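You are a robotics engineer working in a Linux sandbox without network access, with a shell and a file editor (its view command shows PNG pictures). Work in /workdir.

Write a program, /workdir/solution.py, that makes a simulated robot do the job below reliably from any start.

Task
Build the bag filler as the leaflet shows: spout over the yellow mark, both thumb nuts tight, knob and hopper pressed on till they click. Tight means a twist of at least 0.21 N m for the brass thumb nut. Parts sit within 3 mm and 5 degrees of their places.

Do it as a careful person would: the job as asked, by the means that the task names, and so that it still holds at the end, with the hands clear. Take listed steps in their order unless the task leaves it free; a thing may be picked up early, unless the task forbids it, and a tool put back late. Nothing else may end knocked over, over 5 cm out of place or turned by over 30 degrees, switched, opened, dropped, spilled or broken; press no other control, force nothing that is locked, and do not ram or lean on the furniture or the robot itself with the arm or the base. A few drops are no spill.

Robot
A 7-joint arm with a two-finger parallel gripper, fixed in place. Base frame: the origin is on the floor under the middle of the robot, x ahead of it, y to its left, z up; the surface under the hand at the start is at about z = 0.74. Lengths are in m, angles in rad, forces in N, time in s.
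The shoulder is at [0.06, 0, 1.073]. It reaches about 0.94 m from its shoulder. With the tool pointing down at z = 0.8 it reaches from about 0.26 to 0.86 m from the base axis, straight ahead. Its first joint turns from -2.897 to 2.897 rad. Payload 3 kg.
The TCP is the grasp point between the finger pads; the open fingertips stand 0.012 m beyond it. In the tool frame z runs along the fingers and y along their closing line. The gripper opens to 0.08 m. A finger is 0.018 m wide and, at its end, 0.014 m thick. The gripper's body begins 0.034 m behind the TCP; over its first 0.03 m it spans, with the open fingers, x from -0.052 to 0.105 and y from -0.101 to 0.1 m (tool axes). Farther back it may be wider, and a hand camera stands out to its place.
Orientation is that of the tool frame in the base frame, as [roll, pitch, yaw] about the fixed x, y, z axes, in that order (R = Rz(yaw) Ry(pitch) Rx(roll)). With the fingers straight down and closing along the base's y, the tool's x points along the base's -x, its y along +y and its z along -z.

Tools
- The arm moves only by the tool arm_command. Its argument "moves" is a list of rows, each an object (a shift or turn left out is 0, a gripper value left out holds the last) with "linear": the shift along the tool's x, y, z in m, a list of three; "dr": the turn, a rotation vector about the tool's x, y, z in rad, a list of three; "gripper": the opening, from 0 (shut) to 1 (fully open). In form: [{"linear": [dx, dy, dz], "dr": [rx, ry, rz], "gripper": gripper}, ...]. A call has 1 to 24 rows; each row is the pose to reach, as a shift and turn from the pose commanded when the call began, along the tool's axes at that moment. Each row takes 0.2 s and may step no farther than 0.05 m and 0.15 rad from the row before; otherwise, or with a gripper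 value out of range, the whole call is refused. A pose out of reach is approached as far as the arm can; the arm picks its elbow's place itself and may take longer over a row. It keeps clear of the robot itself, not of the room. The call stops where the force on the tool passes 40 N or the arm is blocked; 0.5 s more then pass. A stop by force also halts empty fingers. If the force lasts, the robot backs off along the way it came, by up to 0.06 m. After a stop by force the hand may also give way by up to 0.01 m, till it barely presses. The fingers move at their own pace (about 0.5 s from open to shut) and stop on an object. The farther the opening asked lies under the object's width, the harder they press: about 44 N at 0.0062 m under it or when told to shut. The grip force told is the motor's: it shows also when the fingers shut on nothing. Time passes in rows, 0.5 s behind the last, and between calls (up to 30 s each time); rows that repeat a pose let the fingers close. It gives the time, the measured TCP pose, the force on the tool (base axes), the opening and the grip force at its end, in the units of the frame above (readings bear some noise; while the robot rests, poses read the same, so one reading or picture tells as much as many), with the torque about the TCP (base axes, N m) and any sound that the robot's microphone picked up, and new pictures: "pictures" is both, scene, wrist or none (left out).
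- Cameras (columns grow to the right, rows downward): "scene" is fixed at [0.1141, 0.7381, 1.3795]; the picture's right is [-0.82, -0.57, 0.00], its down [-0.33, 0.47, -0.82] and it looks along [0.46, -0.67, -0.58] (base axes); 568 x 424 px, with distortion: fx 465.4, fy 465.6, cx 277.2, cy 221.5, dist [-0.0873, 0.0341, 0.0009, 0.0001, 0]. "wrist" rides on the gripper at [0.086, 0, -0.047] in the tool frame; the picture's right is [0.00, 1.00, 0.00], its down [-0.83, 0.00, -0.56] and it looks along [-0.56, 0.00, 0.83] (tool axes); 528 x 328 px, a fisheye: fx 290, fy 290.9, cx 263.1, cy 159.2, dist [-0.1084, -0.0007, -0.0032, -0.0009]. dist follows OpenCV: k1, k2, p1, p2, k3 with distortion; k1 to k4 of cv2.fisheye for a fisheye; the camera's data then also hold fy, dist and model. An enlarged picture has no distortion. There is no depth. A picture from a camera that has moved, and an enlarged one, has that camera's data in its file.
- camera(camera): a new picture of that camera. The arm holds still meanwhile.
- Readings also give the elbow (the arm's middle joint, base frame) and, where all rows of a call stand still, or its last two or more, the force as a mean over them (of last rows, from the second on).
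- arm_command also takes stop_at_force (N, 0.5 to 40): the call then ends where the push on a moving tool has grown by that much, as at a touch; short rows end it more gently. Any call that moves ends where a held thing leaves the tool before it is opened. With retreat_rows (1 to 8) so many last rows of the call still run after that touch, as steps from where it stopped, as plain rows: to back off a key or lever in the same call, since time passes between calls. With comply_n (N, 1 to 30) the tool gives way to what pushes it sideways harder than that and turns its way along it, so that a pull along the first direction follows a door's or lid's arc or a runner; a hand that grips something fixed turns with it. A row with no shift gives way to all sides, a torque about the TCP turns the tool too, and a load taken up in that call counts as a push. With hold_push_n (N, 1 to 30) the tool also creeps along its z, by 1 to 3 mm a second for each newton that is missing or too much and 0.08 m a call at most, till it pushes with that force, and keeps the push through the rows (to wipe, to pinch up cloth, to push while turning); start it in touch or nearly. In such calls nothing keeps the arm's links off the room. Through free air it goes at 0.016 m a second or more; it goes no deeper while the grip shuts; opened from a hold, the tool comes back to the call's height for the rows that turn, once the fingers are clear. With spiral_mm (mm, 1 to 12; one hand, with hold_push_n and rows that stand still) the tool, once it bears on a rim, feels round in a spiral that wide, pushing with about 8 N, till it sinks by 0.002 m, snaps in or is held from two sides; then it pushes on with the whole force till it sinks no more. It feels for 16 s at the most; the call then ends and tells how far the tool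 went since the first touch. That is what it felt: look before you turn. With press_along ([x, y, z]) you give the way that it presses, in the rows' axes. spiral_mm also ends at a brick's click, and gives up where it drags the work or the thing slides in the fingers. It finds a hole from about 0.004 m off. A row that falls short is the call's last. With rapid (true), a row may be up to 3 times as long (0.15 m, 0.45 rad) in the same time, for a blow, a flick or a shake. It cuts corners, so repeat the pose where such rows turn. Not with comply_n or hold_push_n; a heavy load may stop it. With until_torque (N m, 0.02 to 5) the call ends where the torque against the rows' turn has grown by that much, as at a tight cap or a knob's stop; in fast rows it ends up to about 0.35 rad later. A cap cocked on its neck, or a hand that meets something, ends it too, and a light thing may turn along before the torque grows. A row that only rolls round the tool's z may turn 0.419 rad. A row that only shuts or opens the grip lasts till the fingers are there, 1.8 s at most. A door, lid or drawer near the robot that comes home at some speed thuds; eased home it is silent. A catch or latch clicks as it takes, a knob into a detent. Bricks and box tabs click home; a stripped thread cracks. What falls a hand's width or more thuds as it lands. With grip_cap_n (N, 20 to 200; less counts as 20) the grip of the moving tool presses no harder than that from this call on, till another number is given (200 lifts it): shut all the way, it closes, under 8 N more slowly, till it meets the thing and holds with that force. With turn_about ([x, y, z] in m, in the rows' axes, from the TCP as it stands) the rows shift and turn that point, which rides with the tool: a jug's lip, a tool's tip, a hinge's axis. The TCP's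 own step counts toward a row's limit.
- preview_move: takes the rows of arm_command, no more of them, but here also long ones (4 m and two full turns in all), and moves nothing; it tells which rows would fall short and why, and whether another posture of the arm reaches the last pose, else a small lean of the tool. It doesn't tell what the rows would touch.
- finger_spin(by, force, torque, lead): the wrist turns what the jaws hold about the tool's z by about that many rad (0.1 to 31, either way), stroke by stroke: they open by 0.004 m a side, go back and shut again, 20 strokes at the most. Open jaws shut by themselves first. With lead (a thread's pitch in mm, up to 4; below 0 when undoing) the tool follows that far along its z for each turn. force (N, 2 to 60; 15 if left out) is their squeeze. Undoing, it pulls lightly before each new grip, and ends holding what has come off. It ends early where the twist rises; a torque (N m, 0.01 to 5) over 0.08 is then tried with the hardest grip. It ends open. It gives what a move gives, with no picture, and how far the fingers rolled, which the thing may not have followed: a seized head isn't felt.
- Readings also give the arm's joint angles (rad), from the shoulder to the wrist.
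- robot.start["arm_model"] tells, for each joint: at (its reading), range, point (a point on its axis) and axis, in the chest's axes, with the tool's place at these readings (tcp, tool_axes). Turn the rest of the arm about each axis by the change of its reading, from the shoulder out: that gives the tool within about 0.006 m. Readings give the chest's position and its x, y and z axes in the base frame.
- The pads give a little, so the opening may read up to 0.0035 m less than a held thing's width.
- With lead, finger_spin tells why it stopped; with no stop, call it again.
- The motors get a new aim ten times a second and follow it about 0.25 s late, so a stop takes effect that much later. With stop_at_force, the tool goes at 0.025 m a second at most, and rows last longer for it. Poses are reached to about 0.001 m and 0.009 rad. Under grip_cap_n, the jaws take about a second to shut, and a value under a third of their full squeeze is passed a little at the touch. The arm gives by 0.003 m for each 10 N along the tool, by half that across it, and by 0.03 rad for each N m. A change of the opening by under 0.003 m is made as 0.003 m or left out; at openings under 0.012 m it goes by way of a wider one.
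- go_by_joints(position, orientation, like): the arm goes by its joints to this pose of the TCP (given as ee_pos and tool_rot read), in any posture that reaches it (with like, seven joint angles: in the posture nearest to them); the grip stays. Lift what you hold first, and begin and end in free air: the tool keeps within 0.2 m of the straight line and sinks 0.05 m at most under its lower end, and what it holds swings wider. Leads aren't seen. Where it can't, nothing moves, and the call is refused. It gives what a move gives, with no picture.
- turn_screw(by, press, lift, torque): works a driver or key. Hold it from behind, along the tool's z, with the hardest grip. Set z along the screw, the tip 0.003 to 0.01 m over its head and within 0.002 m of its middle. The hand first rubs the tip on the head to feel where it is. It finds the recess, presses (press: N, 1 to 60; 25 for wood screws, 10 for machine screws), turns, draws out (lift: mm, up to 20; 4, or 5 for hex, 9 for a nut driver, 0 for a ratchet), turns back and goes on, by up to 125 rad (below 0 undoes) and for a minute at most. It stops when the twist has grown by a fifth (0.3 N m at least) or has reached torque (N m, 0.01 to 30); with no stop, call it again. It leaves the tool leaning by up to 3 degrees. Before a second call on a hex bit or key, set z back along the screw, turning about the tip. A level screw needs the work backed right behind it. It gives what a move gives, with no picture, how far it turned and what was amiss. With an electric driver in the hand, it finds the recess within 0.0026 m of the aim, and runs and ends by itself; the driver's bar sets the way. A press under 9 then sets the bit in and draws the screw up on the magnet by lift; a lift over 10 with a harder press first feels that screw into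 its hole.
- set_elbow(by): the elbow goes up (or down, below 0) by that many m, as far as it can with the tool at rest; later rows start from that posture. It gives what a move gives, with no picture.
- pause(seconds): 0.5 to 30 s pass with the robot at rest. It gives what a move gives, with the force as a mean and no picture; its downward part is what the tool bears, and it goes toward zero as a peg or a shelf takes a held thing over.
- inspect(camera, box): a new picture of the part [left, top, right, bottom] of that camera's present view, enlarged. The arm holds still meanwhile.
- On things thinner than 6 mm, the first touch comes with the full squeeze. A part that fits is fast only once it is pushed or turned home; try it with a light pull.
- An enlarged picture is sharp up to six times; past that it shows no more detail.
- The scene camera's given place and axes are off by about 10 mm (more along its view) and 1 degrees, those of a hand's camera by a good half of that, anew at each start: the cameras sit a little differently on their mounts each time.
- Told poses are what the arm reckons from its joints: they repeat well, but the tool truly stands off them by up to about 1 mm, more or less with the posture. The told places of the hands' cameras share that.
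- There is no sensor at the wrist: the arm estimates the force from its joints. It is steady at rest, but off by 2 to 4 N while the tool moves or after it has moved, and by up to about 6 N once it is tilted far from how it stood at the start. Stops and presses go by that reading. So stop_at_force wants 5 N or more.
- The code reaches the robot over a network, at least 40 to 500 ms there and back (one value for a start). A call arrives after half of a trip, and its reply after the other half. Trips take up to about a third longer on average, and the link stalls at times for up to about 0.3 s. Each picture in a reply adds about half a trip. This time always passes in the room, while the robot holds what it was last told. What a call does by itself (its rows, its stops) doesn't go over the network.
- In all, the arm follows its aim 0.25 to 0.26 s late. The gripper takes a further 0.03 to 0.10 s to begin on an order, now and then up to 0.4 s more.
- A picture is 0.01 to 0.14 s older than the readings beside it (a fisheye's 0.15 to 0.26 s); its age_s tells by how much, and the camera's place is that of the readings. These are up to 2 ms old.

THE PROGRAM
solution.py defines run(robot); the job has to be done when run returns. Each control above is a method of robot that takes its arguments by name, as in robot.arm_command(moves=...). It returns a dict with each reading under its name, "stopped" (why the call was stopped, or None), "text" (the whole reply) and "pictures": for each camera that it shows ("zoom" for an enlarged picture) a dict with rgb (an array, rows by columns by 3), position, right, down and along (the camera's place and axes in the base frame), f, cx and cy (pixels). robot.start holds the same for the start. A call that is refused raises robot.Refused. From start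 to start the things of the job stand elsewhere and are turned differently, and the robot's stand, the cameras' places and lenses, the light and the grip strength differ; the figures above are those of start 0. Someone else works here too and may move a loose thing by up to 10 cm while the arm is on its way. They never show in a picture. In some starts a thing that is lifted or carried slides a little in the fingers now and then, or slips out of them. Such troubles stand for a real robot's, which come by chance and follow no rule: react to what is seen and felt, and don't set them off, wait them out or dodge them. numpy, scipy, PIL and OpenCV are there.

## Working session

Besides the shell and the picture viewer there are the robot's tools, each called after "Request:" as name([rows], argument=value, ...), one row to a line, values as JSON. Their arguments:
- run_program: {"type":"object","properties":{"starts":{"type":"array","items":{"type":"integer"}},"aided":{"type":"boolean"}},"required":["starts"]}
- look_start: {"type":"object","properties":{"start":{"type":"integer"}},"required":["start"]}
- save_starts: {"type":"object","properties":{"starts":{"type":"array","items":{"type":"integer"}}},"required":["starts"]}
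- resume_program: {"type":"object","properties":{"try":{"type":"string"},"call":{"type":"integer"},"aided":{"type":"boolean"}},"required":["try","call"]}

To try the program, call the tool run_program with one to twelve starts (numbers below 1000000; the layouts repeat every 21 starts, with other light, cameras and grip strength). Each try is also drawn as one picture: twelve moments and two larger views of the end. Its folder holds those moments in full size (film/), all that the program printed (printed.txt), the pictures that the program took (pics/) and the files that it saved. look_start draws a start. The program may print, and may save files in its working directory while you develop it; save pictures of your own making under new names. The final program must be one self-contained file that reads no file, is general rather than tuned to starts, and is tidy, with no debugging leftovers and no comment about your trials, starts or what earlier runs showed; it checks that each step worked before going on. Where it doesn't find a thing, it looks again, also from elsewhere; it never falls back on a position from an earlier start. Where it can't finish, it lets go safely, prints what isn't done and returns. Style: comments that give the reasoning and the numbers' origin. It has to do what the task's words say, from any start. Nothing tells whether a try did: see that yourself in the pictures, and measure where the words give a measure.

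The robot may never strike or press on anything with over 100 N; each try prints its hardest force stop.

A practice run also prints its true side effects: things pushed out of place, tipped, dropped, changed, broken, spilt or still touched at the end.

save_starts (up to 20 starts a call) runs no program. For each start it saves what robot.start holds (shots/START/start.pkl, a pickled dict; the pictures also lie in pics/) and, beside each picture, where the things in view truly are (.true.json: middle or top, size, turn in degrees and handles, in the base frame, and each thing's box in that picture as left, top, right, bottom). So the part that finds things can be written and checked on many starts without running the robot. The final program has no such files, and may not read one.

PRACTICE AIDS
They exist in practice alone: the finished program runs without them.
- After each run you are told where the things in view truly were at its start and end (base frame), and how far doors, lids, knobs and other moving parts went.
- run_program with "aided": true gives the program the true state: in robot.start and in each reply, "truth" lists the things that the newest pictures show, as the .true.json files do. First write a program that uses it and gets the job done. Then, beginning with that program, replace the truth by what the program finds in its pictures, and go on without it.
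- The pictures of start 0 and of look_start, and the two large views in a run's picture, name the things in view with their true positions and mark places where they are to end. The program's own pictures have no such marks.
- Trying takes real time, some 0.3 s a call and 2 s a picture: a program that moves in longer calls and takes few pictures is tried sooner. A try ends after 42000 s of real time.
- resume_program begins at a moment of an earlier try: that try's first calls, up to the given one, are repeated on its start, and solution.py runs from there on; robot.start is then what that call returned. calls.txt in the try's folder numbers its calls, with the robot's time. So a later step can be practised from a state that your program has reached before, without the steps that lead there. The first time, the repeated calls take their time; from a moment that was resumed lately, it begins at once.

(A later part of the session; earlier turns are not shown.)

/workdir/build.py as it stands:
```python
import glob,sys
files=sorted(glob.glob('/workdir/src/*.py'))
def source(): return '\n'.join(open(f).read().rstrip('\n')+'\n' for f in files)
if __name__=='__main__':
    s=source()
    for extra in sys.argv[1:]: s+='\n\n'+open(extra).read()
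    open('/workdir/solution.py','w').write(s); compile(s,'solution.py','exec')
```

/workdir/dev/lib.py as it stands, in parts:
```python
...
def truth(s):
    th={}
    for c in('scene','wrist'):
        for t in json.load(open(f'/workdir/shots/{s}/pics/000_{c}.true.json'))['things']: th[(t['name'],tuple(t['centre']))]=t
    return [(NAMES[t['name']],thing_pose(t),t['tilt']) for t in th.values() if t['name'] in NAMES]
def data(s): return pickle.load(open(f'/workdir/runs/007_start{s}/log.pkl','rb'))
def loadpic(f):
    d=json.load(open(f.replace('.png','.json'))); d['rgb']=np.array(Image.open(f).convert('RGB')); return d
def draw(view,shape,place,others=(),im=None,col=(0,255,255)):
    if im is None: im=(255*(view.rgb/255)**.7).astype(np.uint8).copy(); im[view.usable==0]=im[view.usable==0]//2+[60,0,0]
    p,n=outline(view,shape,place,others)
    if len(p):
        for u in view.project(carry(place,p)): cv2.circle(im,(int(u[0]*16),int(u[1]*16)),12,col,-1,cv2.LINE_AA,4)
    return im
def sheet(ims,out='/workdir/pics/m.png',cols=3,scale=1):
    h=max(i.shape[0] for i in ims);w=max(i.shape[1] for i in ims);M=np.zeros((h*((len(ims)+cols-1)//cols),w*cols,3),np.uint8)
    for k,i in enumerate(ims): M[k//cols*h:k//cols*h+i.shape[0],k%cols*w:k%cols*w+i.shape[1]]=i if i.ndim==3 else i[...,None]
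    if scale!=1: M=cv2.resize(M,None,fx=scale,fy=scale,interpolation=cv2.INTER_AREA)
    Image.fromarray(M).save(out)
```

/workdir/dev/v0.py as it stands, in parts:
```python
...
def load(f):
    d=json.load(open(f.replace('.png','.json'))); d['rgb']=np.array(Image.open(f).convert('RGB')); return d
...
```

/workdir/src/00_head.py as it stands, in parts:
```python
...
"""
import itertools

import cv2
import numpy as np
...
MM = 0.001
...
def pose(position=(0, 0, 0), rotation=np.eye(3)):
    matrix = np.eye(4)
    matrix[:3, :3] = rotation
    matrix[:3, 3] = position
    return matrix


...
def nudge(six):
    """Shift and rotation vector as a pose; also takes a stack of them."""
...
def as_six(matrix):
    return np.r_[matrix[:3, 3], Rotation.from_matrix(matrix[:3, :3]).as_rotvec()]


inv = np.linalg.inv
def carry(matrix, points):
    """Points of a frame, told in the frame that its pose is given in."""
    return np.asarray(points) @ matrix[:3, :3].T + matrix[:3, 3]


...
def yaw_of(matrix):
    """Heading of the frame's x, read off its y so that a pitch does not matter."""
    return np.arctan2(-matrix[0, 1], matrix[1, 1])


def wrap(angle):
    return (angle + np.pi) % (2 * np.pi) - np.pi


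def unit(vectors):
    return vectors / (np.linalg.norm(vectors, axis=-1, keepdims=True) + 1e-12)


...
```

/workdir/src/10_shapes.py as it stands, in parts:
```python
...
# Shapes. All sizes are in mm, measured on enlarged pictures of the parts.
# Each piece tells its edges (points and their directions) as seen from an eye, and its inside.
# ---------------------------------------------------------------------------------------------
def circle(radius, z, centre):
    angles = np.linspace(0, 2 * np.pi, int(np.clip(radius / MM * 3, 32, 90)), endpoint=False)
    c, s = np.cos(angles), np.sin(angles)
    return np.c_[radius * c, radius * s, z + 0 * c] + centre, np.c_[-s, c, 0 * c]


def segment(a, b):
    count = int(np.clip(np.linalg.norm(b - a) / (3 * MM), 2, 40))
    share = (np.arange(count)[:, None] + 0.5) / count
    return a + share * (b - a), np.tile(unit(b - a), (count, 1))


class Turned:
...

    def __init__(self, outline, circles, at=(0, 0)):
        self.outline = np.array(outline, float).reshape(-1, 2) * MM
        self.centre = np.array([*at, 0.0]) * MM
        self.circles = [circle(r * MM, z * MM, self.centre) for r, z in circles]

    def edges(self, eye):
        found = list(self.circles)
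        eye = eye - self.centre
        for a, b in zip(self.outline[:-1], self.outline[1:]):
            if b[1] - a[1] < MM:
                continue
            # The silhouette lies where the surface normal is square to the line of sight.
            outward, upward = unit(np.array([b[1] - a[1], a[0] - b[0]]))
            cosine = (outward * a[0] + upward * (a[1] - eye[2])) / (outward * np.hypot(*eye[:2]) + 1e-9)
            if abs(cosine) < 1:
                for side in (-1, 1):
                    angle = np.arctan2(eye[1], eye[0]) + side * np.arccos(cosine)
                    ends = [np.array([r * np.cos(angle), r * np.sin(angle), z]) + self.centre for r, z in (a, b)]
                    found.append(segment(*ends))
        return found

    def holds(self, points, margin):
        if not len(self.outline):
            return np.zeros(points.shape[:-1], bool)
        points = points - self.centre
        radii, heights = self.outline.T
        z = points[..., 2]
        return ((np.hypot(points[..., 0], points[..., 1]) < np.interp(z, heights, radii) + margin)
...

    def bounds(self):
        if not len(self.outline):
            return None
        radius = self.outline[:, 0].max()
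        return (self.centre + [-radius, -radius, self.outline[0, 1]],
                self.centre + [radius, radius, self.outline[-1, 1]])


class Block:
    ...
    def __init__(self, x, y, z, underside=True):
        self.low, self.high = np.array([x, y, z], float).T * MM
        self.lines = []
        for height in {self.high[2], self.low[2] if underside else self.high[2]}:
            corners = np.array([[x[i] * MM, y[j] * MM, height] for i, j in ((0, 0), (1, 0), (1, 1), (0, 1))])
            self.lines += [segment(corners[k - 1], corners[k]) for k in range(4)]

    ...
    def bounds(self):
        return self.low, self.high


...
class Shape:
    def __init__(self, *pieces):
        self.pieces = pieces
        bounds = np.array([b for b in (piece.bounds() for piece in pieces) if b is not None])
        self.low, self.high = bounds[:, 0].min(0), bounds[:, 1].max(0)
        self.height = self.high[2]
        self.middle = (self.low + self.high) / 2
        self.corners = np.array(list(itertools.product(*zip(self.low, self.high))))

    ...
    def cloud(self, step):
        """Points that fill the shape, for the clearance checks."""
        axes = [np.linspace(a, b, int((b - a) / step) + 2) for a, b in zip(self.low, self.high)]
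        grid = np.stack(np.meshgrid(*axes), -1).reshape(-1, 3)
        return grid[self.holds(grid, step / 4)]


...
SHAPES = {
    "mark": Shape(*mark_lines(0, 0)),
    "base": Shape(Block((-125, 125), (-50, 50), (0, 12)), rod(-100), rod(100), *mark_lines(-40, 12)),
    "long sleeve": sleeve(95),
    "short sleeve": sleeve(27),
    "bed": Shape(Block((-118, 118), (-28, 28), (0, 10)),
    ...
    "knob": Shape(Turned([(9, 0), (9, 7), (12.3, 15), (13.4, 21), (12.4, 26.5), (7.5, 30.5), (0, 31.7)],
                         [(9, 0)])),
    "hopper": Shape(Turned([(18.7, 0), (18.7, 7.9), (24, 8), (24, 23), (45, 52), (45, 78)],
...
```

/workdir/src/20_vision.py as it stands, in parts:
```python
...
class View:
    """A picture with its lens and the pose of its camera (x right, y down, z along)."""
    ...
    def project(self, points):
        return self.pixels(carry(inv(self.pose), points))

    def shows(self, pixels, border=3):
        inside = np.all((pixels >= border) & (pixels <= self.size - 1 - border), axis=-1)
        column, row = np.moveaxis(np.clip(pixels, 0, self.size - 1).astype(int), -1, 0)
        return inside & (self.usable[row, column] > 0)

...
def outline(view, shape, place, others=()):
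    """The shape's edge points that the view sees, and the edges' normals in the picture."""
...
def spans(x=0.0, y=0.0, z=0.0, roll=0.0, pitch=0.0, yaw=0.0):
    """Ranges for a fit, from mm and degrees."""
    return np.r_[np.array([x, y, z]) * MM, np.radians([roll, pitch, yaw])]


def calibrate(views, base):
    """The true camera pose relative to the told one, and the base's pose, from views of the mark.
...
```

```bash
cd /workdir/dev && cat > t_reach.py <<'E'
from lib import *
R={}
for s in range(20):
    for k,T,t in truth(s):
        r=np.hypot(T[0,3]-.06,T[1,3]); az=np.arctan2(T[1,3],T[0,3]-.06)
        R.setdefault(k,[]).append((round(r,2),s,int(np.degrees(wrap(2*(yaw_of(T)-az))/2)),int(np.degrees(az))))
for k,v in R.items():
    v.sort(); print(k,len(v),'min',v[0],'max',v[-5:], 'az',min(x[3] for x in v),max(x[3] for x in v))
import collections
N=collections.Counter()
for s in range(20):
    for t in json.load(open(f'/workdir/shots/{s}/pics/000_scene.true.json'))['things']: N[(t['name'],tuple(np.round(t['size'],3)) if 'size' in t else 0)]+=1
for k,v in sorted(N.items()): print(k[0],[float(x) for x in k[1]],v)
E
python3 t_reach.py; ls ../runs/006_start0 ../runs/006_start0/film | head -40
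```

```text
base 20 min (np.float64(0.45), 11, 84, 50) max [(np.float64(0.57), 1, 63, 26), (np.float64(0.6), 6, 59, 30), (np.float64(0.6), 9, 78, 14), (np.float64(0.6), 12, 59, 30), (np.float64(0.65), 14, 77, 58)] az -19 72
long sleeve 40 min (np.float64(0.69), 5, 79, 9) max [(np.float64(0.82), 14, -88, 49), (np.float64(0.83), 14, 78, 62), (np.float64(0.83), 15, 68, 66), (np.float64(0.83), 16, 70, 64), (np.float64(0.85), 12, 52, 32)] az -37 66
short sleeve 40 min (np.float64(0.41), 7, 15, 2) max [(np.float64(0.84), 10, -26, 33), (np.float64(0.86), 0, 3, 30), (np.float64(0.86), 13, -1, 81), (np.float64(0.87), 12, -50, 46), (np.float64(0.88), 6, -51, 49)] az -26 81
bed 20 min (np.float64(0.55), 13, -27, 77) max [(np.float64(0.73), 18, -36, 39), (np.float64(0.76), 6, -51, 43), (np.float64(0.78), 14, -22, 71), (np.float64(0.78), 15, -34, 79), (np.float64(0.78), 16, -26, 75)] az -5 79
spout 20 min (np.float64(0.52), 17, -47, 0) max [(np.float64(0.69), 6, 27, 25), (np.float64(0.7), 14, -33, 42), (np.float64(0.73), 9, 9, 0), (np.float64(0.74), 15, 67, 37), (np.float64(0.81), 13, -28, 33)] az -35 50
slide 20 min (np.float64(0.38), 13, 26, 46) max [(np.float64(0.59), 2, 13, 38), (np.float64(0.59), 8, 10, -8), (np.float64(0.59), 9, 2, -2), (np.float64(0.6), 15, -10, 52), (np.float64(0.63), 11, 18, 33)] az -51 53
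top plate 20 min (np.float64(0.66), 8, -44, 41) max [(np.float64(0.81), 12, -43, 49), (np.float64(0.82), 10, -42, 38), (np.float64(0.84), 16, -33, 80), (np.float64(0.86), 1, -58, 41), (np.float64(0.88), 6, -41, 45)] az -4 87
lid 20 min (np.float64(0.34), 5, 81, -2) max [(np.float64(0.63), 8, 6, -20), (np.float64(0.64), 18, -83, -7), (np.float64(0.65), 2, -73, 24), (np.float64(0.65), 14, -75, 23), (np.float64(0.66), 11, -64, 14)] az -75 38
nut 40 min (np.float64(0.38), 4, 58, 21) max [(np.float64(0.76), 14, 81, 62), (np.float64(0.77), 12, -2, 34), (np.float64(0.78), 2, -76, 40), (np.float64(0.78), 13, -19, 66), (np.float64(0.84), 18, -38, 29)] az -36 72
knob 20 min (np.float64(0.32), 1, -43, 27) max [(np.float64(0.71), 4, 15, -15), (np.float64(0.73), 13, -39, 69), (np.float64(0.73), 14, 79, 51), (np.float64(0.76), 16, 48, 68), (np.float64(0.82), 11, 62, 59)] az -65 69
hopper 20 min (np.float64(0.66), 3, 81, -54) max [(np.float64(0.8), 15, -83, 45), (np.float64(0.8), 18, 66, -3), (np.float64(0.81), 17, 4, -6), (np.float64(0.82), 11, -51, 24), (np.float64(0.85), 14, 28, 34)] az -54 45
brass thumb nut [0.03, 0.03, 0.016] 40
filler base [0.25, 0.1, 0.174] 20
green hopper lid [0.094, 0.094, 0.032] 20
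green portion slide [0.139, 0.078, 0.032] 20
grey top plate [0.236, 0.052, 0.01] 20
grinding cone [0.033, 0.031, 0.086] 11
hopper [0.09, 0.088, 0.078] 20
long sleeve [0.02, 0.02, 0.095] 40
peg board [0.23, 0.044, 0.03] 4
red slide knob [0.027, 0.027, 0.032] 20
short sleeve [0.02, 0.02, 0.027] 40
steel spout [0.041, 0.041, 0.04] 20
white slide bed [0.236, 0.056, 0.016] 20
wooden mill drawer [0.108, 0.129, 0.045] 5
../runs/006_start0:
calls.txt
film
film.png
log.pkl
pics
printed.txt
solution.py

../runs/006_start0/film:
00_0s.png
01_14s.png
02_26s.png
03_32s.png
04_46s.png
05_56s.png
06_67s.png
07_79s.png
08_92s.png
09_97s.png
10_108s.png
11_117s.png
```

```bash
cd /workdir && sed -n '/^def run/,$p' runs/005_start0/solution.py | cut -c1-220 | head -40; sed -n '/^def run/,$p' runs/006_start0/solution.py | cut -c1-220| head -40; ls runs/005_start0/pics | wc -l;  ls runs/006_start0/pics | wc -l; ls runs/005_start0/pics | head -5
```

```text
def run(robot):
    a=A(robot)
    def view(P,dist,yaw,tilt,size,full=False):
        R=down(yaw,tilt)
        al=R.apply([-0.5612,0,0.8277])
        cam=np.array(P)-al*dist
        a.go(cam-R.apply([0.086,0,-0.047]),R)
        w=robot.camera(camera='wrist')['pictures']['wrist']
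        u=proj(w,P); h=max(size/dist*290/2,27)
        robot.inspect(camera='wrist',box=[int(u[0]-h),int(u[1]-h),int(u[0]+h),int(u[1]+h)])
    a.go([0.5,0.16,1.05],down(0))
    L=[0.579,0.204,0.75]
    for yaw,tilt in ((0,0),(0.8,0),(1.6,0),(-0.8,0),(-1.6,0),(0,0.5),(0,-0.2)):
        view(L,0.34,yaw,tilt,0.11)
    a.go([0.5,0.16,1.05],down(0))
    view([0.579,0.259,0.905],0.15,0,0,0.04)
    view([0.579,0.259,0.905],0.15,0,-0.5,0.04)
    a.go([0.5,0.16,1.05],down(0))
    for P,sz in (([0.565,0.345,0.75],0.26),([0.52,0.347,0.75],0.08),([0.665,0.342,0.75],0.07),([0.69,0.442,0.75],0.26),([0.69,0.442,0.75],0.07),([0.592,0.423,0.75],0.07),([0.76,0.245,0.843],0.04),([0.682,0.197,0.756],0.0
        view(P,0.3 if P[2]<0.8 else 0.25,0,0.45,sz)
def run(robot):
    a=A(robot); log=[]
    def snap(P,size):
        r=robot.camera(camera='wrist'); w=r['pictures']['wrist']
        u=proj(w,P); dist=np.linalg.norm(np.array(P)-w['position']); h=max(size/dist*290/2,27)
        z=robot.inspect(camera='wrist',box=[int(u[0]-h),int(u[1]-h),int(u[0]+h),int(u[1]+h)])
        log.append(dict(cmd=(a.p,a.R.as_matrix()),move=a.last,zoom=z['pictures']['zoom'],keys=list(z)))
    def view(P,dist,yaw,tilt,size,off=0):
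        R=down(yaw,tilt)
        al=(R*Ro.from_euler('y',off)).apply([-0.5612,0,0.8277])
        cam=np.array(P)-al*dist
        a.go(cam-R.apply([0.086,0,-0.047]),R)
        snap(P,size)
    a.go([0.5,0.16,1.05],down(0))
    L=[0.579,0.199,0.752]
    for yaw,tilt in ((0,0),(0.8,0),(1.6,0),(-0.8,0),(-1.4,0),(0,0.5),(0,-0.2),(0,0)):
        view(L,0.34,yaw,tilt,0.11)
    for yaw in (0,1,2,3,0,-1.2):
        a.go([0.579,0.199,0.98],down(yaw)); snap(L,.11)
    a.go([0.579,0.199,0.98],down(0)); snap(L,.11)
    for d in ([.0003,0,0],[.0003,0,0],[.0003,0,0],[0,.0003,0],[0,.0003,0],[0,.0003,0],[-.001,0,0],[0,-.001,0]):
        a.go(a.p+d,a.R); snap(L,.11)
    for d in (.002,.002,.002,-.002,-.002):
        a.go(a.p,Ro.from_euler('z',d)*a.R); snap(L,.11)
    a.go([0.4,0.0,1.05],down(0))
    for P,sz,yaw in (([0.662,-0.072,0.748],0.045,0.8),([0.696,0.093,0.756],0.05,0.6),([0.698,0,0.76],0.06,0.1),([0.709,-0.165,0.78],0.12,-0.2),([0.543,-0.084,0.755],0.15,1.0),([0.514,-0.261,0.755],0.11,0.2)):
        a.go([a.p[0],a.p[1],1.0],a.R)
        R=down(yaw,-0.45); al=(R*Ro.from_euler('y',-0.15)).apply([-0.5612,0,0.8277]); t=np.array(P)-al*0.3-R.apply([0.086,0,-0.047])
        a.go([t[0],t[1],1.0],R)
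        view(P,0.3,yaw,-0.45,sz,-0.15)
    pickle.dump(log,open('log.pkl','wb'))
96
140
000_scene.json
000_scene.png
000_wrist.json
000_wrist.png
003_wrist.json
```

View /workdir/runs/006_start0/film.png

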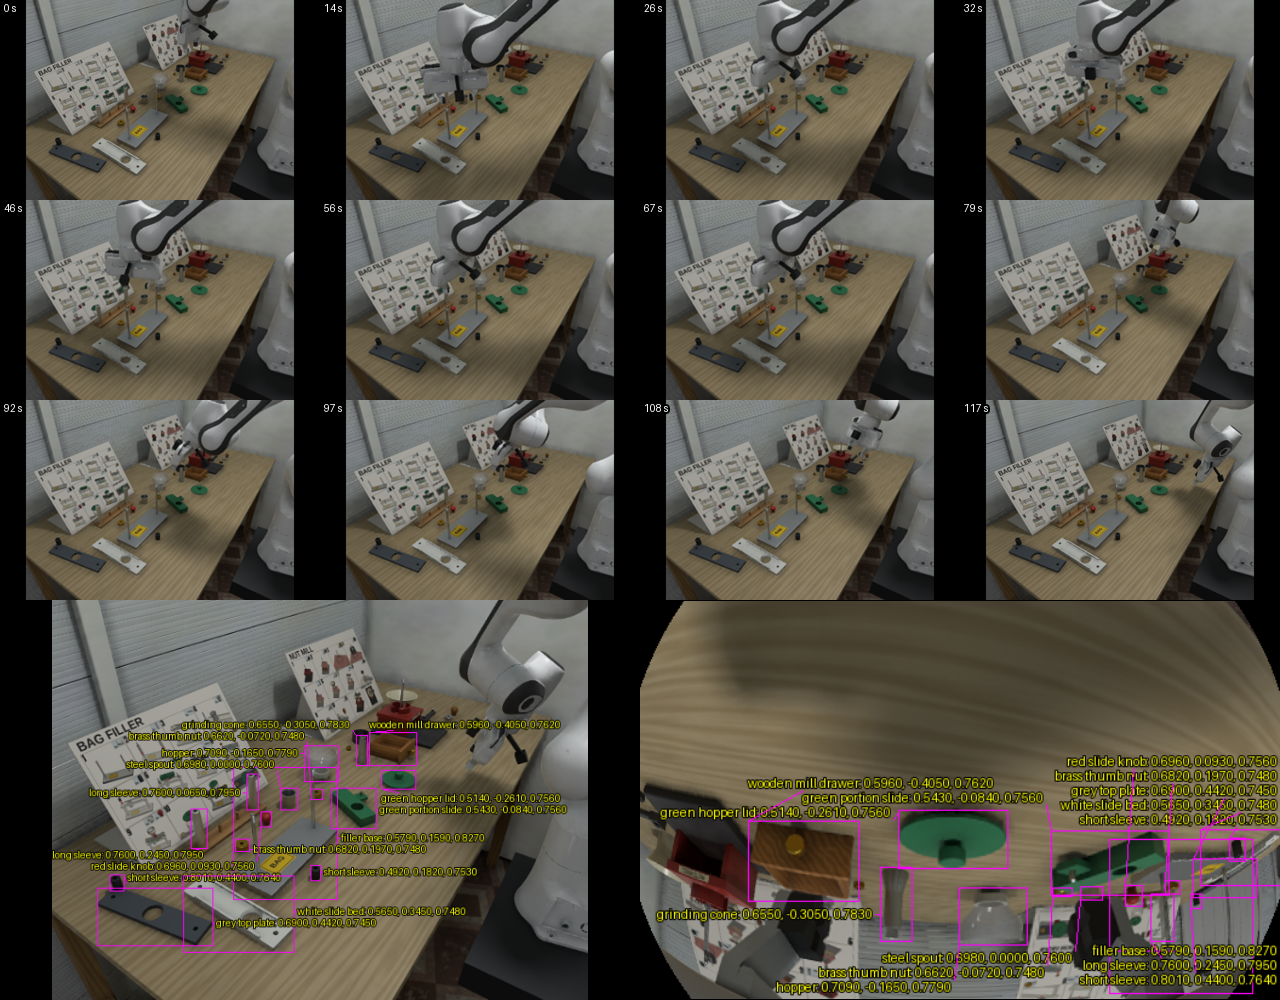

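```bash
cd /workdir/dev && cat > t_shapes.py <<'E'
from lib import *
m,b=pickle.load(open('cal.pkl','rb'))[0]
T=truth(0)
V={}
for f in sorted(glob.glob('../runs/00[56]_start0/pics/*zoom.png')):
    v=View(loadpic(f)); v.pose=v.told@m; v.f=f
    best=None
    for i,(k,P,_) in enumerate(T):
        if k=='base': continue
        c=SHAPES[k].cloud(.006); u=v.project(carry(P,c)); sh=v.shows(u)
        if sh.mean()>.2:
            d=np.linalg.norm(u[sh].mean(0)-v.size/2)
            if d<90 and (best is None or d<best[0]): best=(d,i)
    if best: V.setdefault(best[1],[]).append(v)
ims=[]
for i,vs in V.items():
    k,P,_=T[i]; rnd=k not in('bed','slide','top plate')
    f,su=fit(vs,SHAPES[k],P,spans(3,3,0,0,0,0 if rnd else 1.5),spans(3,3,2,0,0,0 if rnd else 1.5))
    print(k,len(vs),np.round(as_six(inv(P)@f)*1e3,1),round(su,2))
    for v in vs: ims.append(draw(v,SHAPES[k],f))
pickle.dump({i:[v.f for v in vs] for i,vs in V.items()},open('closeups.pkl','wb'))
print(len(ims)); sheet(ims[:12],cols=4,scale=.75); sheet(ims[12:24],out='/workdir/pics/m2.png',cols=4,scale=.75)
E
python3 t_shapes.py
```

```text
bed 3 [-2.2 -0.2 -2.  -0.  -0.   2.4] 0.85
top plate 2 [-1.1 -0.  -1.9 -0.  -0.   4.1] 1.0
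nut 1 [ 1.8 -0.4 -0.7 -0.   0.  -0. ] 0.82
short sleeve 1 [ 0.6  1.1 -2.1 -0.   0.   0. ] 0.97
knob 2 [-0.7  1.1 -0.6 -0.  -0.   0. ] 0.75
spout 2 [-2.3  2.2 -0.   0.   0.   0. ] 0.49
hopper 2 [ 1.   1.7 -1.3  0.  -0.   0. ] 0.62
slide 2 [-1.1 -1.6 -1.6  0.  -0.   5.9] 0.82
lid 2 [-0.3 -0.7 -0.7  0.   0.  -0. ] 0.68
nut 1 [ 2.4  2.9 -2.9 -0.   0.  -0. ] 0.77
18
```

View /workdir/pics/m.png

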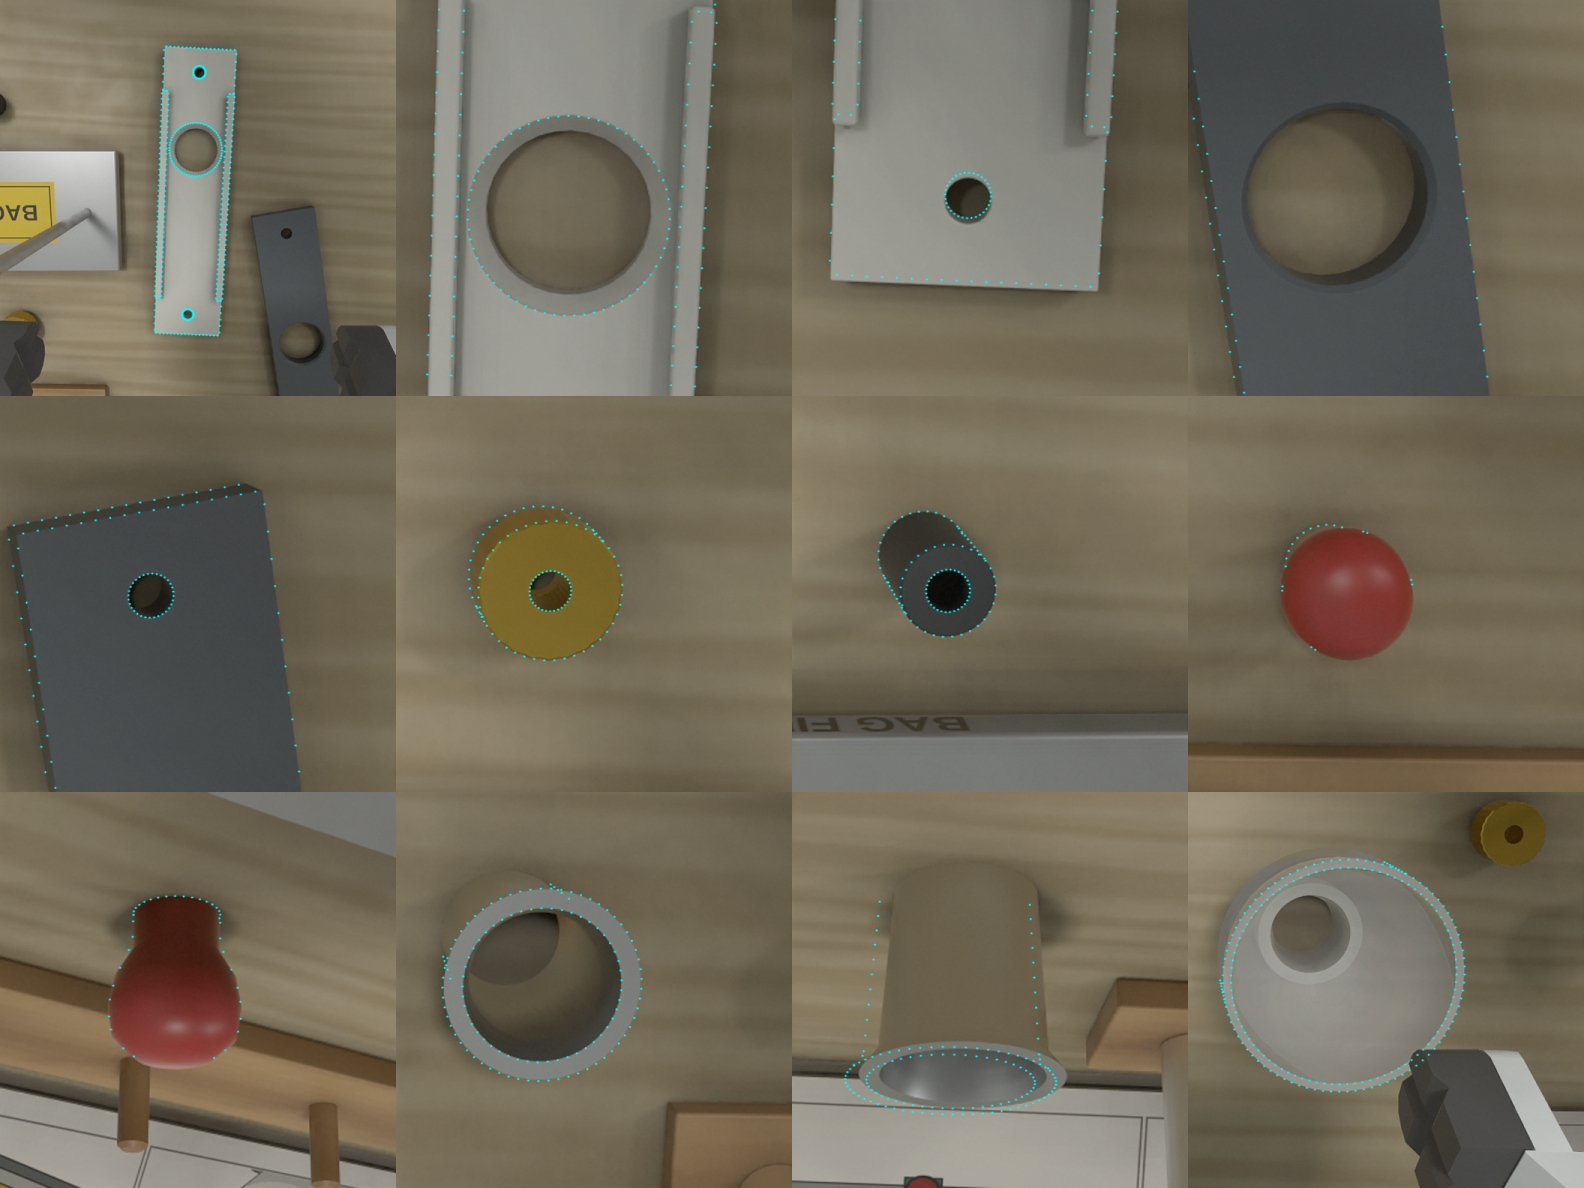

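View /workdir/pics/m2.png

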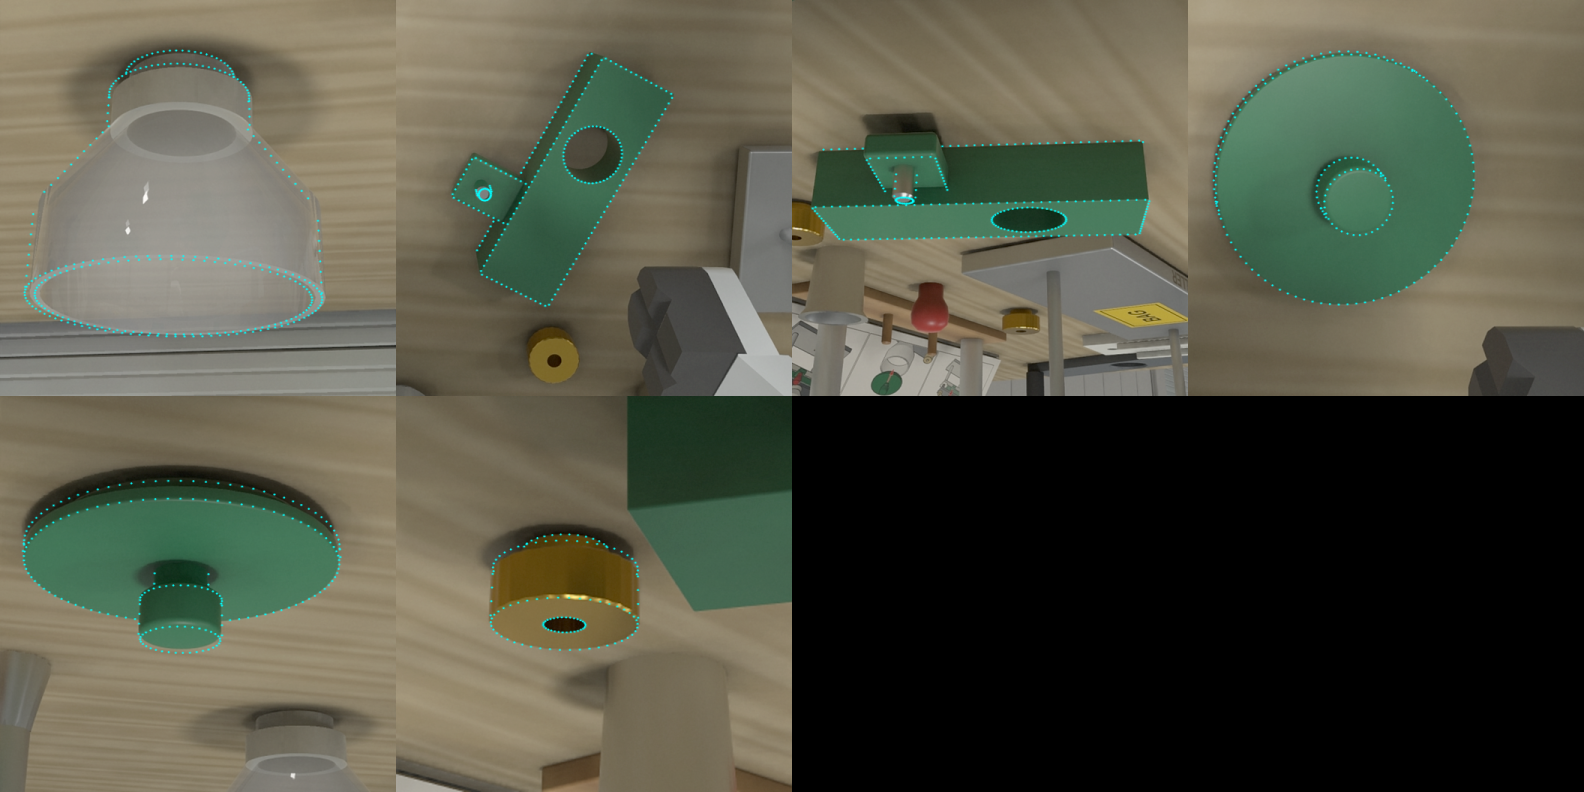

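```bash
cd /workdir/dev && cat > t_cal3.py <<'E'
from lib import *
m,b=pickle.load(open('cal.pkl','rb'))[0]
print(np.round(as_six(m)*1e3,1))
for r in '56':
    vs=[]
    for f in sorted(glob.glob(f'../runs/00{r}_start0/pics/*zoom.png'))[:7 if r=='5' else 14]:
        v=View(loadpic(f)); vs.append(v)
    m2,b2,e=calibrate(vs,b); print(r,np.round(as_six(m2)*1e3,1),np.round(as_six(inv(b)@b2)*1e3,1),e)
    for v in vs:
        v.pose=v.told@m; g=b@MARK_ON_BASE
        f,su=fit([v],SHAPES['mark'],g,spans(5,5,0),spans(5,5,5,0,0,2)); print(np.round(np.r_[(f-g)[:3,3]*1e3,su],1),end=' ')
    print()
T=truth(0)
for i,fs in pickle.load(open('closeups.pkl','rb')).items():
    k,P,_=T[i]; rnd=k not in('bed','slide','top plate')
    for f in fs:
        v=View(loadpic(f)); v.pose=v.told@m
        g,su=fit([v],SHAPES[k],P,spans(6,6,0,0,0,0 if rnd else 1.5),spans(6,6,0,0,0,0 if rnd else 1.5))
        print(k,f[8:11],np.round((g-P)[:3,3]*1e3,1),round(su,2),'cam',np.round(v.pose[:3,3],2),np.round(v.pose[:3,2],2))
E
python3 t_cal3.py
```

```text
[  1.6   0.1  -3.2   3.4  11.1 -18.7]
5 [ 6.7  0.5 -2.8  3.8 -3.8 -5.8] [ -0.3  -0.2   0.    0.    0.  -17.3] 0.0003843624978697436
[0.4 1.  0.5 1. ] [ 0.6 -0.7 -0.2  1. ] [ 1.   0.3 -0.2  1. ] [ 0.5  0.2 -0.3  1. ] [ 0.6 -0.  -0.   0.9] [-2.6  1.3  0.5  1. ] [-0.2  0.4 -0.   1. ] 
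6 [  1.2  -0.6  -3.3   1.1  11.8 -17.1] [ 0.   0.   0.   0.   0.  -1.2] 0.00011175486056896006
[ 0.3 -0.1  0.   1. ] [-0.  -0.  -0.3  1. ] [-0.1  0.  -0.2  1. ] [-0.   0.   0.1  1. ] [0.3 0.1 0.6 0.9] [-0.4  0.1  0.1  1. ] [ 0.1 -0.  -0.5  1. ] [ 0.2  0.1 -0.4  1. ] [0.1 0.2 0.  1. ] [ 0.2  0.1 -0.   1. ] [ 0.1 -0.  -0.   1. ] [0.1 0.1 0.1 1. ] [ 0.4 -0.1 -0.2  1. ] [0.1 0.3 0.3 1. ] 
bed 005 [-1.9 -0.  -0. ] 0.9 cam [0.52 0.35 1.05] [ 0.14  0.01 -0.99]
bed 005 [-2.6  0.  -0. ] 0.74 cam [0.48 0.35 1.05] [ 0.14  0.01 -0.99]
bed 005 [-1.5 -0.2 -0. ] 0.76 cam [0.62 0.34 1.05] [ 0.14  0.01 -0.99]
top plate 005 [ 0.1 -0.4 -0. ] 0.72 cam [0.62 0.35 1.05] [ 0.15  0.01 -0.99]
top plate 005 [-1.4 -0.6 -0. ] 0.9 cam [0.52 0.33 1.05] [ 0.15  0.01 -0.99]
nut 005 [-1.7 -1.2 -0. ] 0.81 cam [0.59 0.13 1.05] [ 0.14  0.01 -0.99]
short sleeve 005 [-1.7 -1.2 -0. ] 0.97 cam [0.4  0.11 1.06] [ 0.14  0.01 -0.99]
knob 005 [-1.2 -0.8 -0. ] 0.95 cam [0.6  0.03 1.05] [ 0.14  0.01 -0.99]
knob 006 [-2.2 -1.2 -0. ] 0.74 cam [ 0.46 -0.06  0.87] [ 0.71  0.5  -0.5 ]
spout 005 [-2.  -2.5 -0. ] 0.79 cam [ 0.61 -0.07  1.07] [ 0.14  0.01 -0.99]
spout 006 [-5.7  0.1 -0. ] 0.56 cam [ 0.42 -0.03  0.87] [ 0.86  0.1  -0.5 ]
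hopper 005 [-1.  -1.8 -0. ] 0.54 cam [ 0.62 -0.23  1.04] [ 0.14  0.01 -0.99]
hopper 006 [-5.5  1.5 -0. ] 0.51 cam [ 0.43 -0.11  0.89] [ 0.85 -0.16 -0.5 ]
slide 005 [-2.5 -1.2 -0. ] 0.9 cam [ 0.45 -0.15  1.06] [ 0.14  0.01 -0.99]
slide 006 [-4.8 -4.7 -0. ] 0.59 cam [ 0.39 -0.32  0.87] [ 0.46  0.74 -0.5 ]
lid 005 [-1.1 -0.2 -0. ] 0.72 cam [ 0.42 -0.33  1.04] [ 0.14  0.01 -0.99]
lid 006 [-2.1 -0.5 -0. ] 0.54 cam [ 0.24 -0.32  0.87] [ 0.84  0.18 -0.51]
nut 006 [-3.  -4.1 -0. ] 0.5 cam [ 0.46 -0.27  0.86] [ 0.59  0.63 -0.51]
```

```bash
cd /workdir/dev && cat > t_post.py <<'E'
from lib import *
for s in range(20):
    d=pickle.load(open(f'../shots/{s}/start.pkl','rb')); B=[T for k,T,_ in truth(s) if k=='base'][0]
    print(s,np.round(d['chest position'],3),round(B[2,3],3),np.round(d['ee_pos'],2),np.round(d['tool_rot'],1),np.round(d['arm_model']['point'][0],3),end=' | ' if s%2==0 else '\n')
SH=np.array([.06,0,1.073]);L1,L2=.3266,.3928
def posture(tool):
    along=tool[:3,2]; hub=tool[:3,3]-.207*along; fore=hub-SH
    for _ in range(6):
        off=unit(fore-(fore@along)*along); wrist=hub-.088*off; span=wrist-SH; d=np.linalg.norm(span)
        rise=np.arcsin(span[2]/d)-np.arccos(min((L2**2+d*d-L1**2)/(2*L2*d),1))-.211
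        out=unit(span*[1,1,0]); fore=out*np.cos(rise)+[0,0,np.sin(rise)]
    ax=unit(np.cross(fore,along)); side=np.cross([0,0,1],out)
    return d,np.arctan2(np.cross(side,ax)@fore,side@ax),np.arccos(fore@along),np.arctan2(tool[:3,1]@off,-tool[:3,0]@off)
for l in data(0)['log'][::2]:
    m=l['move']; T=pose(m['ee_pos'],Rotation.from_euler('xyz',m['tool_rot']).as_matrix())
    print(np.round(posture(T),2),np.round(m['joint angles'],2))
E
python3 t_post.py; cat ../runs/007_start0/calls.txt | head -5 | cut -c1-200; python3 -c "
import pickle
d=pickle.load(open('/workdir/runs/007_start0/log.pkl','rb')); print(d['log'][3]['move']['text'])"
```

```text
0 [-0.     0.     1.073] 0.74 [ 0.51 -0.11  1.04] [ 3.1 -0.  -3.1] [0.06 0.   0.  ] | 1 [ 0.    -0.     1.073] 0.74 [0.46 0.16 1.  ] [3.1 0.  3.1] [0.06 0.   0.  ]
2 [ 0.    -0.     1.073] 0.74 [0.42 0.37 1.01] [-3.1  0.  -3.1] [0.06 0.   0.  ] | 3 [-0.     0.     1.073] 0.74 [ 0.1  -0.42  0.99] [ 3.1  0.  -3.1] [0.06 0.   0.  ]
4 [ 0.    -0.     1.073] 0.74 [0.45 0.2  1.09] [-3.1 -0.   3.1] [0.06 0.   0.  ] | 5 [-0.     0.     1.073] 0.74 [ 0.4  -0.17  1.06] [-3.1  0.   3.1] [0.06 0.   0.  ]
6 [-0.    -0.     1.073] 0.74 [0.42 0.24 1.09] [ 3.1  0.  -3.1] [0.06 0.   0.  ] | 7 [-0.     0.     1.073] 0.74 [ 0.45 -0.01  1.03] [ 3.1 -0.  -3.1] [0.06 0.   0.  ]
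8 [ 0.    -0.     1.073] 0.74 [ 0.42 -0.17  1.06] [-3.1  0.  -3.1] [0.06 0.   0.  ] | 9 [-0.     0.     1.073] 0.74 [0.4  0.09 1.07] [-3.1  0.  -3.1] [0.06 0.   0.  ]
10 [-0.    -0.     1.073] 0.74 [0.51 0.06 1.04] [ 3.1 -0.   3.1] [0.06 0.   0.  ] | 11 [-0.     0.     1.073] 0.74 [0.49 0.   1.09] [ 3.1 -0.   3.1] [0.06 0.   0.  ]
12 [-0.    -0.     1.073] 0.74 [0.48 0.09 1.08] [-3.1 -0.  -3.1] [0.06 0.   0.  ] | 13 [0.    0.    1.073] 0.74 [0.4  0.01 1.08] [-3.1  0.  -3.1] [0.06 0.   0.  ]
14 [-0.     0.     1.073] 0.74 [0.37 0.35 1.03] [3.1 0.  3.1] [0.06 0.   0.  ] | 15 [ 0.    -0.     1.073] 0.74 [0.52 0.22 0.99] [ 3.1 -0.   3.1] [0.06 0.   0.  ]
16 [0.    0.    1.073] 0.74 [0.38 0.32 1.04] [-3.1  0.   3.1] [0.06 0.   0.  ] | 17 [-0.     0.     1.073] 0.74 [0.35 0.44 1.08] [ 3.1  0.  -3.1] [0.06 0.   0.  ]
18 [-0.    -0.     1.073] 0.74 [0.53 0.03 1.08] [-3.1  0.   3.1] [0.06 0.   0.  ] | 19 [0.    0.    1.073] 0.74 [ 0.46 -0.16  1.04] [-3.1 -0.   3.1] [0.06 0.   0.  ]
[ 0.38  0.    1.2  -0.  ] [-0.28 -0.53 -0.48  2.49 -0.24  1.24  0.21]
[0.38 0.   1.21 0.  ] [ 0.07 -0.48 -0.26  2.49 -0.12  1.22  0.11]
[ 0.38  0.    1.21 -0.  ] [ 0.37 -0.46  0.01  2.5   0.01  1.21 -0.  ]
[0.38 0.   1.21 0.  ] [ 0.69 -0.48  0.27  2.5   0.13  1.22 -0.11]
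[ 0.67 -0.    1.83  0.  ] [ 0.98  0.6   0.46  1.2  -0.2   1.84  0.13]
[ 0.67 -0.    1.83 -0.  ] [ 0.53  0.57  0.23  1.2  -0.1   1.83  0.06]
[ 0.67  0.    1.83 -0.  ] [ 0.09  0.56 -0.01  1.2   0.    1.83 -0.01]
[ 0.67 -0.    1.83 -0.  ] [-0.35  0.57 -0.25  1.2   0.1   1.84 -0.07]
[ 0.58  0.    1.53 -0.  ] [ 0.19  0.2   0.22  1.72 -0.03  1.53  0.03]
[ 0.47 -0.    0.8   1.56] [ 0.29  0.17  0.15  2.18 -0.04  0.8   1.58]
[ 0.29  0.    0.54 -0.  ] [ 0.44 -0.45 -0.07  2.8  -0.06  0.54  0.04]
[ 0.55  0.    1.28 -1.56] [ 0.58 -0.03 -0.25  1.89 -0.01  1.28 -1.55]
[ 0.53 -0.    1.18 -3.  ] [ 0.63 -0.01 -0.25  1.97 -0.    1.18 -3.  ]
[ 0.46 -0.    1.25  0.  ] [ 0.65 -0.34 -0.23  2.22 -0.09  1.26  0.07]
1 1.6 s arm_command
2 4.2 s arm_command
3 4.2 s camera
4 4.3 s inspect
5 6.2 s arm_command
clock: 10.1
ee_pos: [0.438, 0.0323, 1.0796]
tool_rot: [-3.14, -0.1, -3.058]
force: [0.8, -0.2, 0.5]
mean force: [0.72, 0.61, 0.67]
ft_torque: [-0.08, 0.16, -0.14]
width: 0.08
gripper_force: 0.0
joint angles: [0.218, -0.468, -0.122, 2.499, -0.056, 1.208, 0.052]
elbow: [-0.0061, -0.0249, 1.3918]
joints allow a turn about the tool's z of: [3.142, -4.712]
chest position: [-0.0001, 0.0002, 1.0728]
chest axes: [[1.0, 0.0, 0.0], [0.0, 1.0, 0.0], [0.0, 0.0, 1.0]]
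```

```bash
cd /workdir && python3 - <<'E'
import re
p='src/00_head.py'; s=open(p).read()
s=s.replace("import itertools\n","import itertools\nfrom collections import namedtuple\n")
s=s.replace('''def wrap(angle):''','''def pitch_of(tool):
    return np.arctan2(tool[2, 0], -tool[2, 2])


def wrap(angle):''')
s=s.rstrip('\n')+'''


def line(start, end, step=0.045):
    """Poses on the straight way, at most a step and 0.14 rad apart (rows may be 0.05 m, 0.15 rad)."""
    six = as_six(inv(start) @ end)
    count = int(max(np.linalg.norm(six[:3]) / step, np.linalg.norm(six[3:]) / 0.14)) + 1
    return list(start @ nudge(six * np.arange(1, count + 1)[:, None] / count))
'''
open(p,'w').write(s)
p='src/10_shapes.py'; s=open(p).read()
s=s.replace('''    def __init__(self, outline, circles, at=(0, 0)):
        self.outline = np.array(outline, float).reshape(-1, 2) * MM
        self.centre = np.array([*at, 0.0]) * MM
''','''    def __init__(self, outline, circles, at=(0, 0), rounded=False):
        self.outline = np.array(outline, float).reshape(-1, 2) * MM
        self.centre = np.array([*at, 0.0]) * MM
        self.rounded = rounded
''')
s=s.replace('''        found = list(self.circles)
        eye = eye - self.centre
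        for a, b in zip(self.outline[:-1], self.outline[1:]):
            if b[1] - a[1] < MM:
                continue
            # The silhouette lies where the surface normal is square to the line of sight.
            outward, upward = unit(np.array([b[1] - a[1], a[0] - b[0]]))
            cosine = (outward * a[0] + upward * (a[1] - eye[2])) / (outward * np.hypot(*eye[:2]) + 1e-9)
            if abs(cosine) < 1:
                for side in (-1, 1):
                    angle = np.arctan2(eye[1], eye[0]) + side * np.arccos(cosine)
                    ends = [np.array([r * np.cos(angle), r * np.sin(angle), z]) + self.centre for r, z in (a, b)]
                    found.append(segment(*ends))
        return found
''','''        found = list(self.circles)
        eye = eye - self.centre
        towards = np.arctan2(eye[1], eye[0])
        last = None
        for a, b in zip(self.outline[:-1], self.outline[1:]):
            # The silhouette lies where the surface normal is square to the line of sight.
            outward, upward = unit(np.array([b[1] - a[1], a[0] - b[0]]))
            cosine = (outward * a[0] + upward * (a[1] - eye[2])) / (outward * np.hypot(*eye[:2]) + 1e-9)
            if abs(cosine) < 1 and b[1] - a[1] > MM:
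                for angle in towards + np.array([-1, 1]) * np.arccos(cosine):
                    ends = [np.array([r * np.cos(angle), r * np.sin(angle), z]) + self.centre for r, z in (a, b)]
                    found.append(segment(*ends))
            if self.rounded and last is not None:
                # Between two bands it runs along their common circle.
                points, directions = circle(*a, self.centre)
                facing = directions[:, 1] * np.cos(towards) - directions[:, 0] * np.sin(towards)
                between = (facing - last) * (facing - cosine) < 0
                found.append((points[between], directions[between]))
            last = cosine
        return found
''')
s=s.replace('''    def bounds(self):
        if not len(self.outline):
            return None
        radius = self.outline[:, 0].max()
        return (self.centre + [-radius, -radius, self.outline[0, 1]],
                self.centre + [radius, radius, self.outline[-1, 1]])
''','''    def cloud(self):
        if not len(self.outline):
            return np.zeros((0, 3))
        radii, heights = self.outline.T
        rings = [(np.interp(z, heights, radii), z) for z in np.r_[heights, np.arange(heights[0], heights[-1], 0.012)]]
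        rings += [(r, heights[-1]) for r in np.arange(0, radii[-1], 0.008)]
        return np.vstack([circle(r, z, self.centre)[0][::2] for r, z in rings])
''')
s=s.replace('''    def bounds(self):
        return self.low, self.high
''','''    def cloud(self):
        axes = [np.linspace(a, b, int((b - a) / 0.008) + 2) for a, b in zip(self.low, self.high)]
        return np.stack(np.meshgrid(*axes), -1).reshape(-1, 3)
''')
s=s.replace('''        bounds = np.array([b for b in (piece.bounds() for piece in pieces) if b is not None])
        self.low, self.high = bounds[:, 0].min(0), bounds[:, 1].max(0)
''','''        self.cloud = np.vstack([piece.cloud() for piece in pieces])   # for the clearance checks
        self.low, self.high = self.cloud.min(0), self.cloud.max(0)
''')
s=re.sub(r'\n    def cloud\(self, step\):.*?return grid\[self.holds\(grid, step / 4\)\]\n','',s,flags=re.S)
s=s.replace("[(9, 0)])),","[(9, 0)], rounded=True)),")
s=s.replace("Each piece tells its edges (points and their directions) as seen from an eye, and its inside.","Each piece tells its edges (points and directions) as seen from an eye, its inside and its surface.")
open(p,'w').write(s)
E
cd dev && cat > t_prof.py <<'E'
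from lib import *
m,b=pickle.load(open('cal.pkl','rb'))[0]
T=truth(0); C=pickle.load(open('closeups.pkl','rb'))
ims=[]
for i,fs in C.items():
    k,P,_=T[i]
    if k not in('knob','hopper','spout','lid','slide'): continue
    for f in fs:
        if '006' not in f and k not in('slide',): continue
        v=View(loadpic(f)); v.pose=v.told@m
        g,su=fit([v],SHAPES[k],P,spans(6,6,3,0,0,2*(k=='slide')),spans(6,6,6,0,0,2*(k=='slide')))
        print(k,np.round((g-P)[:3,3]*1e3,1),round(su,2)); ims.append(draw(v,SHAPES[k],g))
sheet(ims,cols=3,scale=1)
E
python3 t_prof.py
```

```text
knob [-1.6 -0.9 -0.2] 0.73
spout [ 1.3  0.2 -2.4] 0.83
hopper [ 3.  -1.4 -2.7] 0.8
slide [-2.3 -1.  -0.7] 0.91
slide [-1.  -0.2 -1.9] 0.81
lid [-0.2 -0.3 -0.9] 0.65
```

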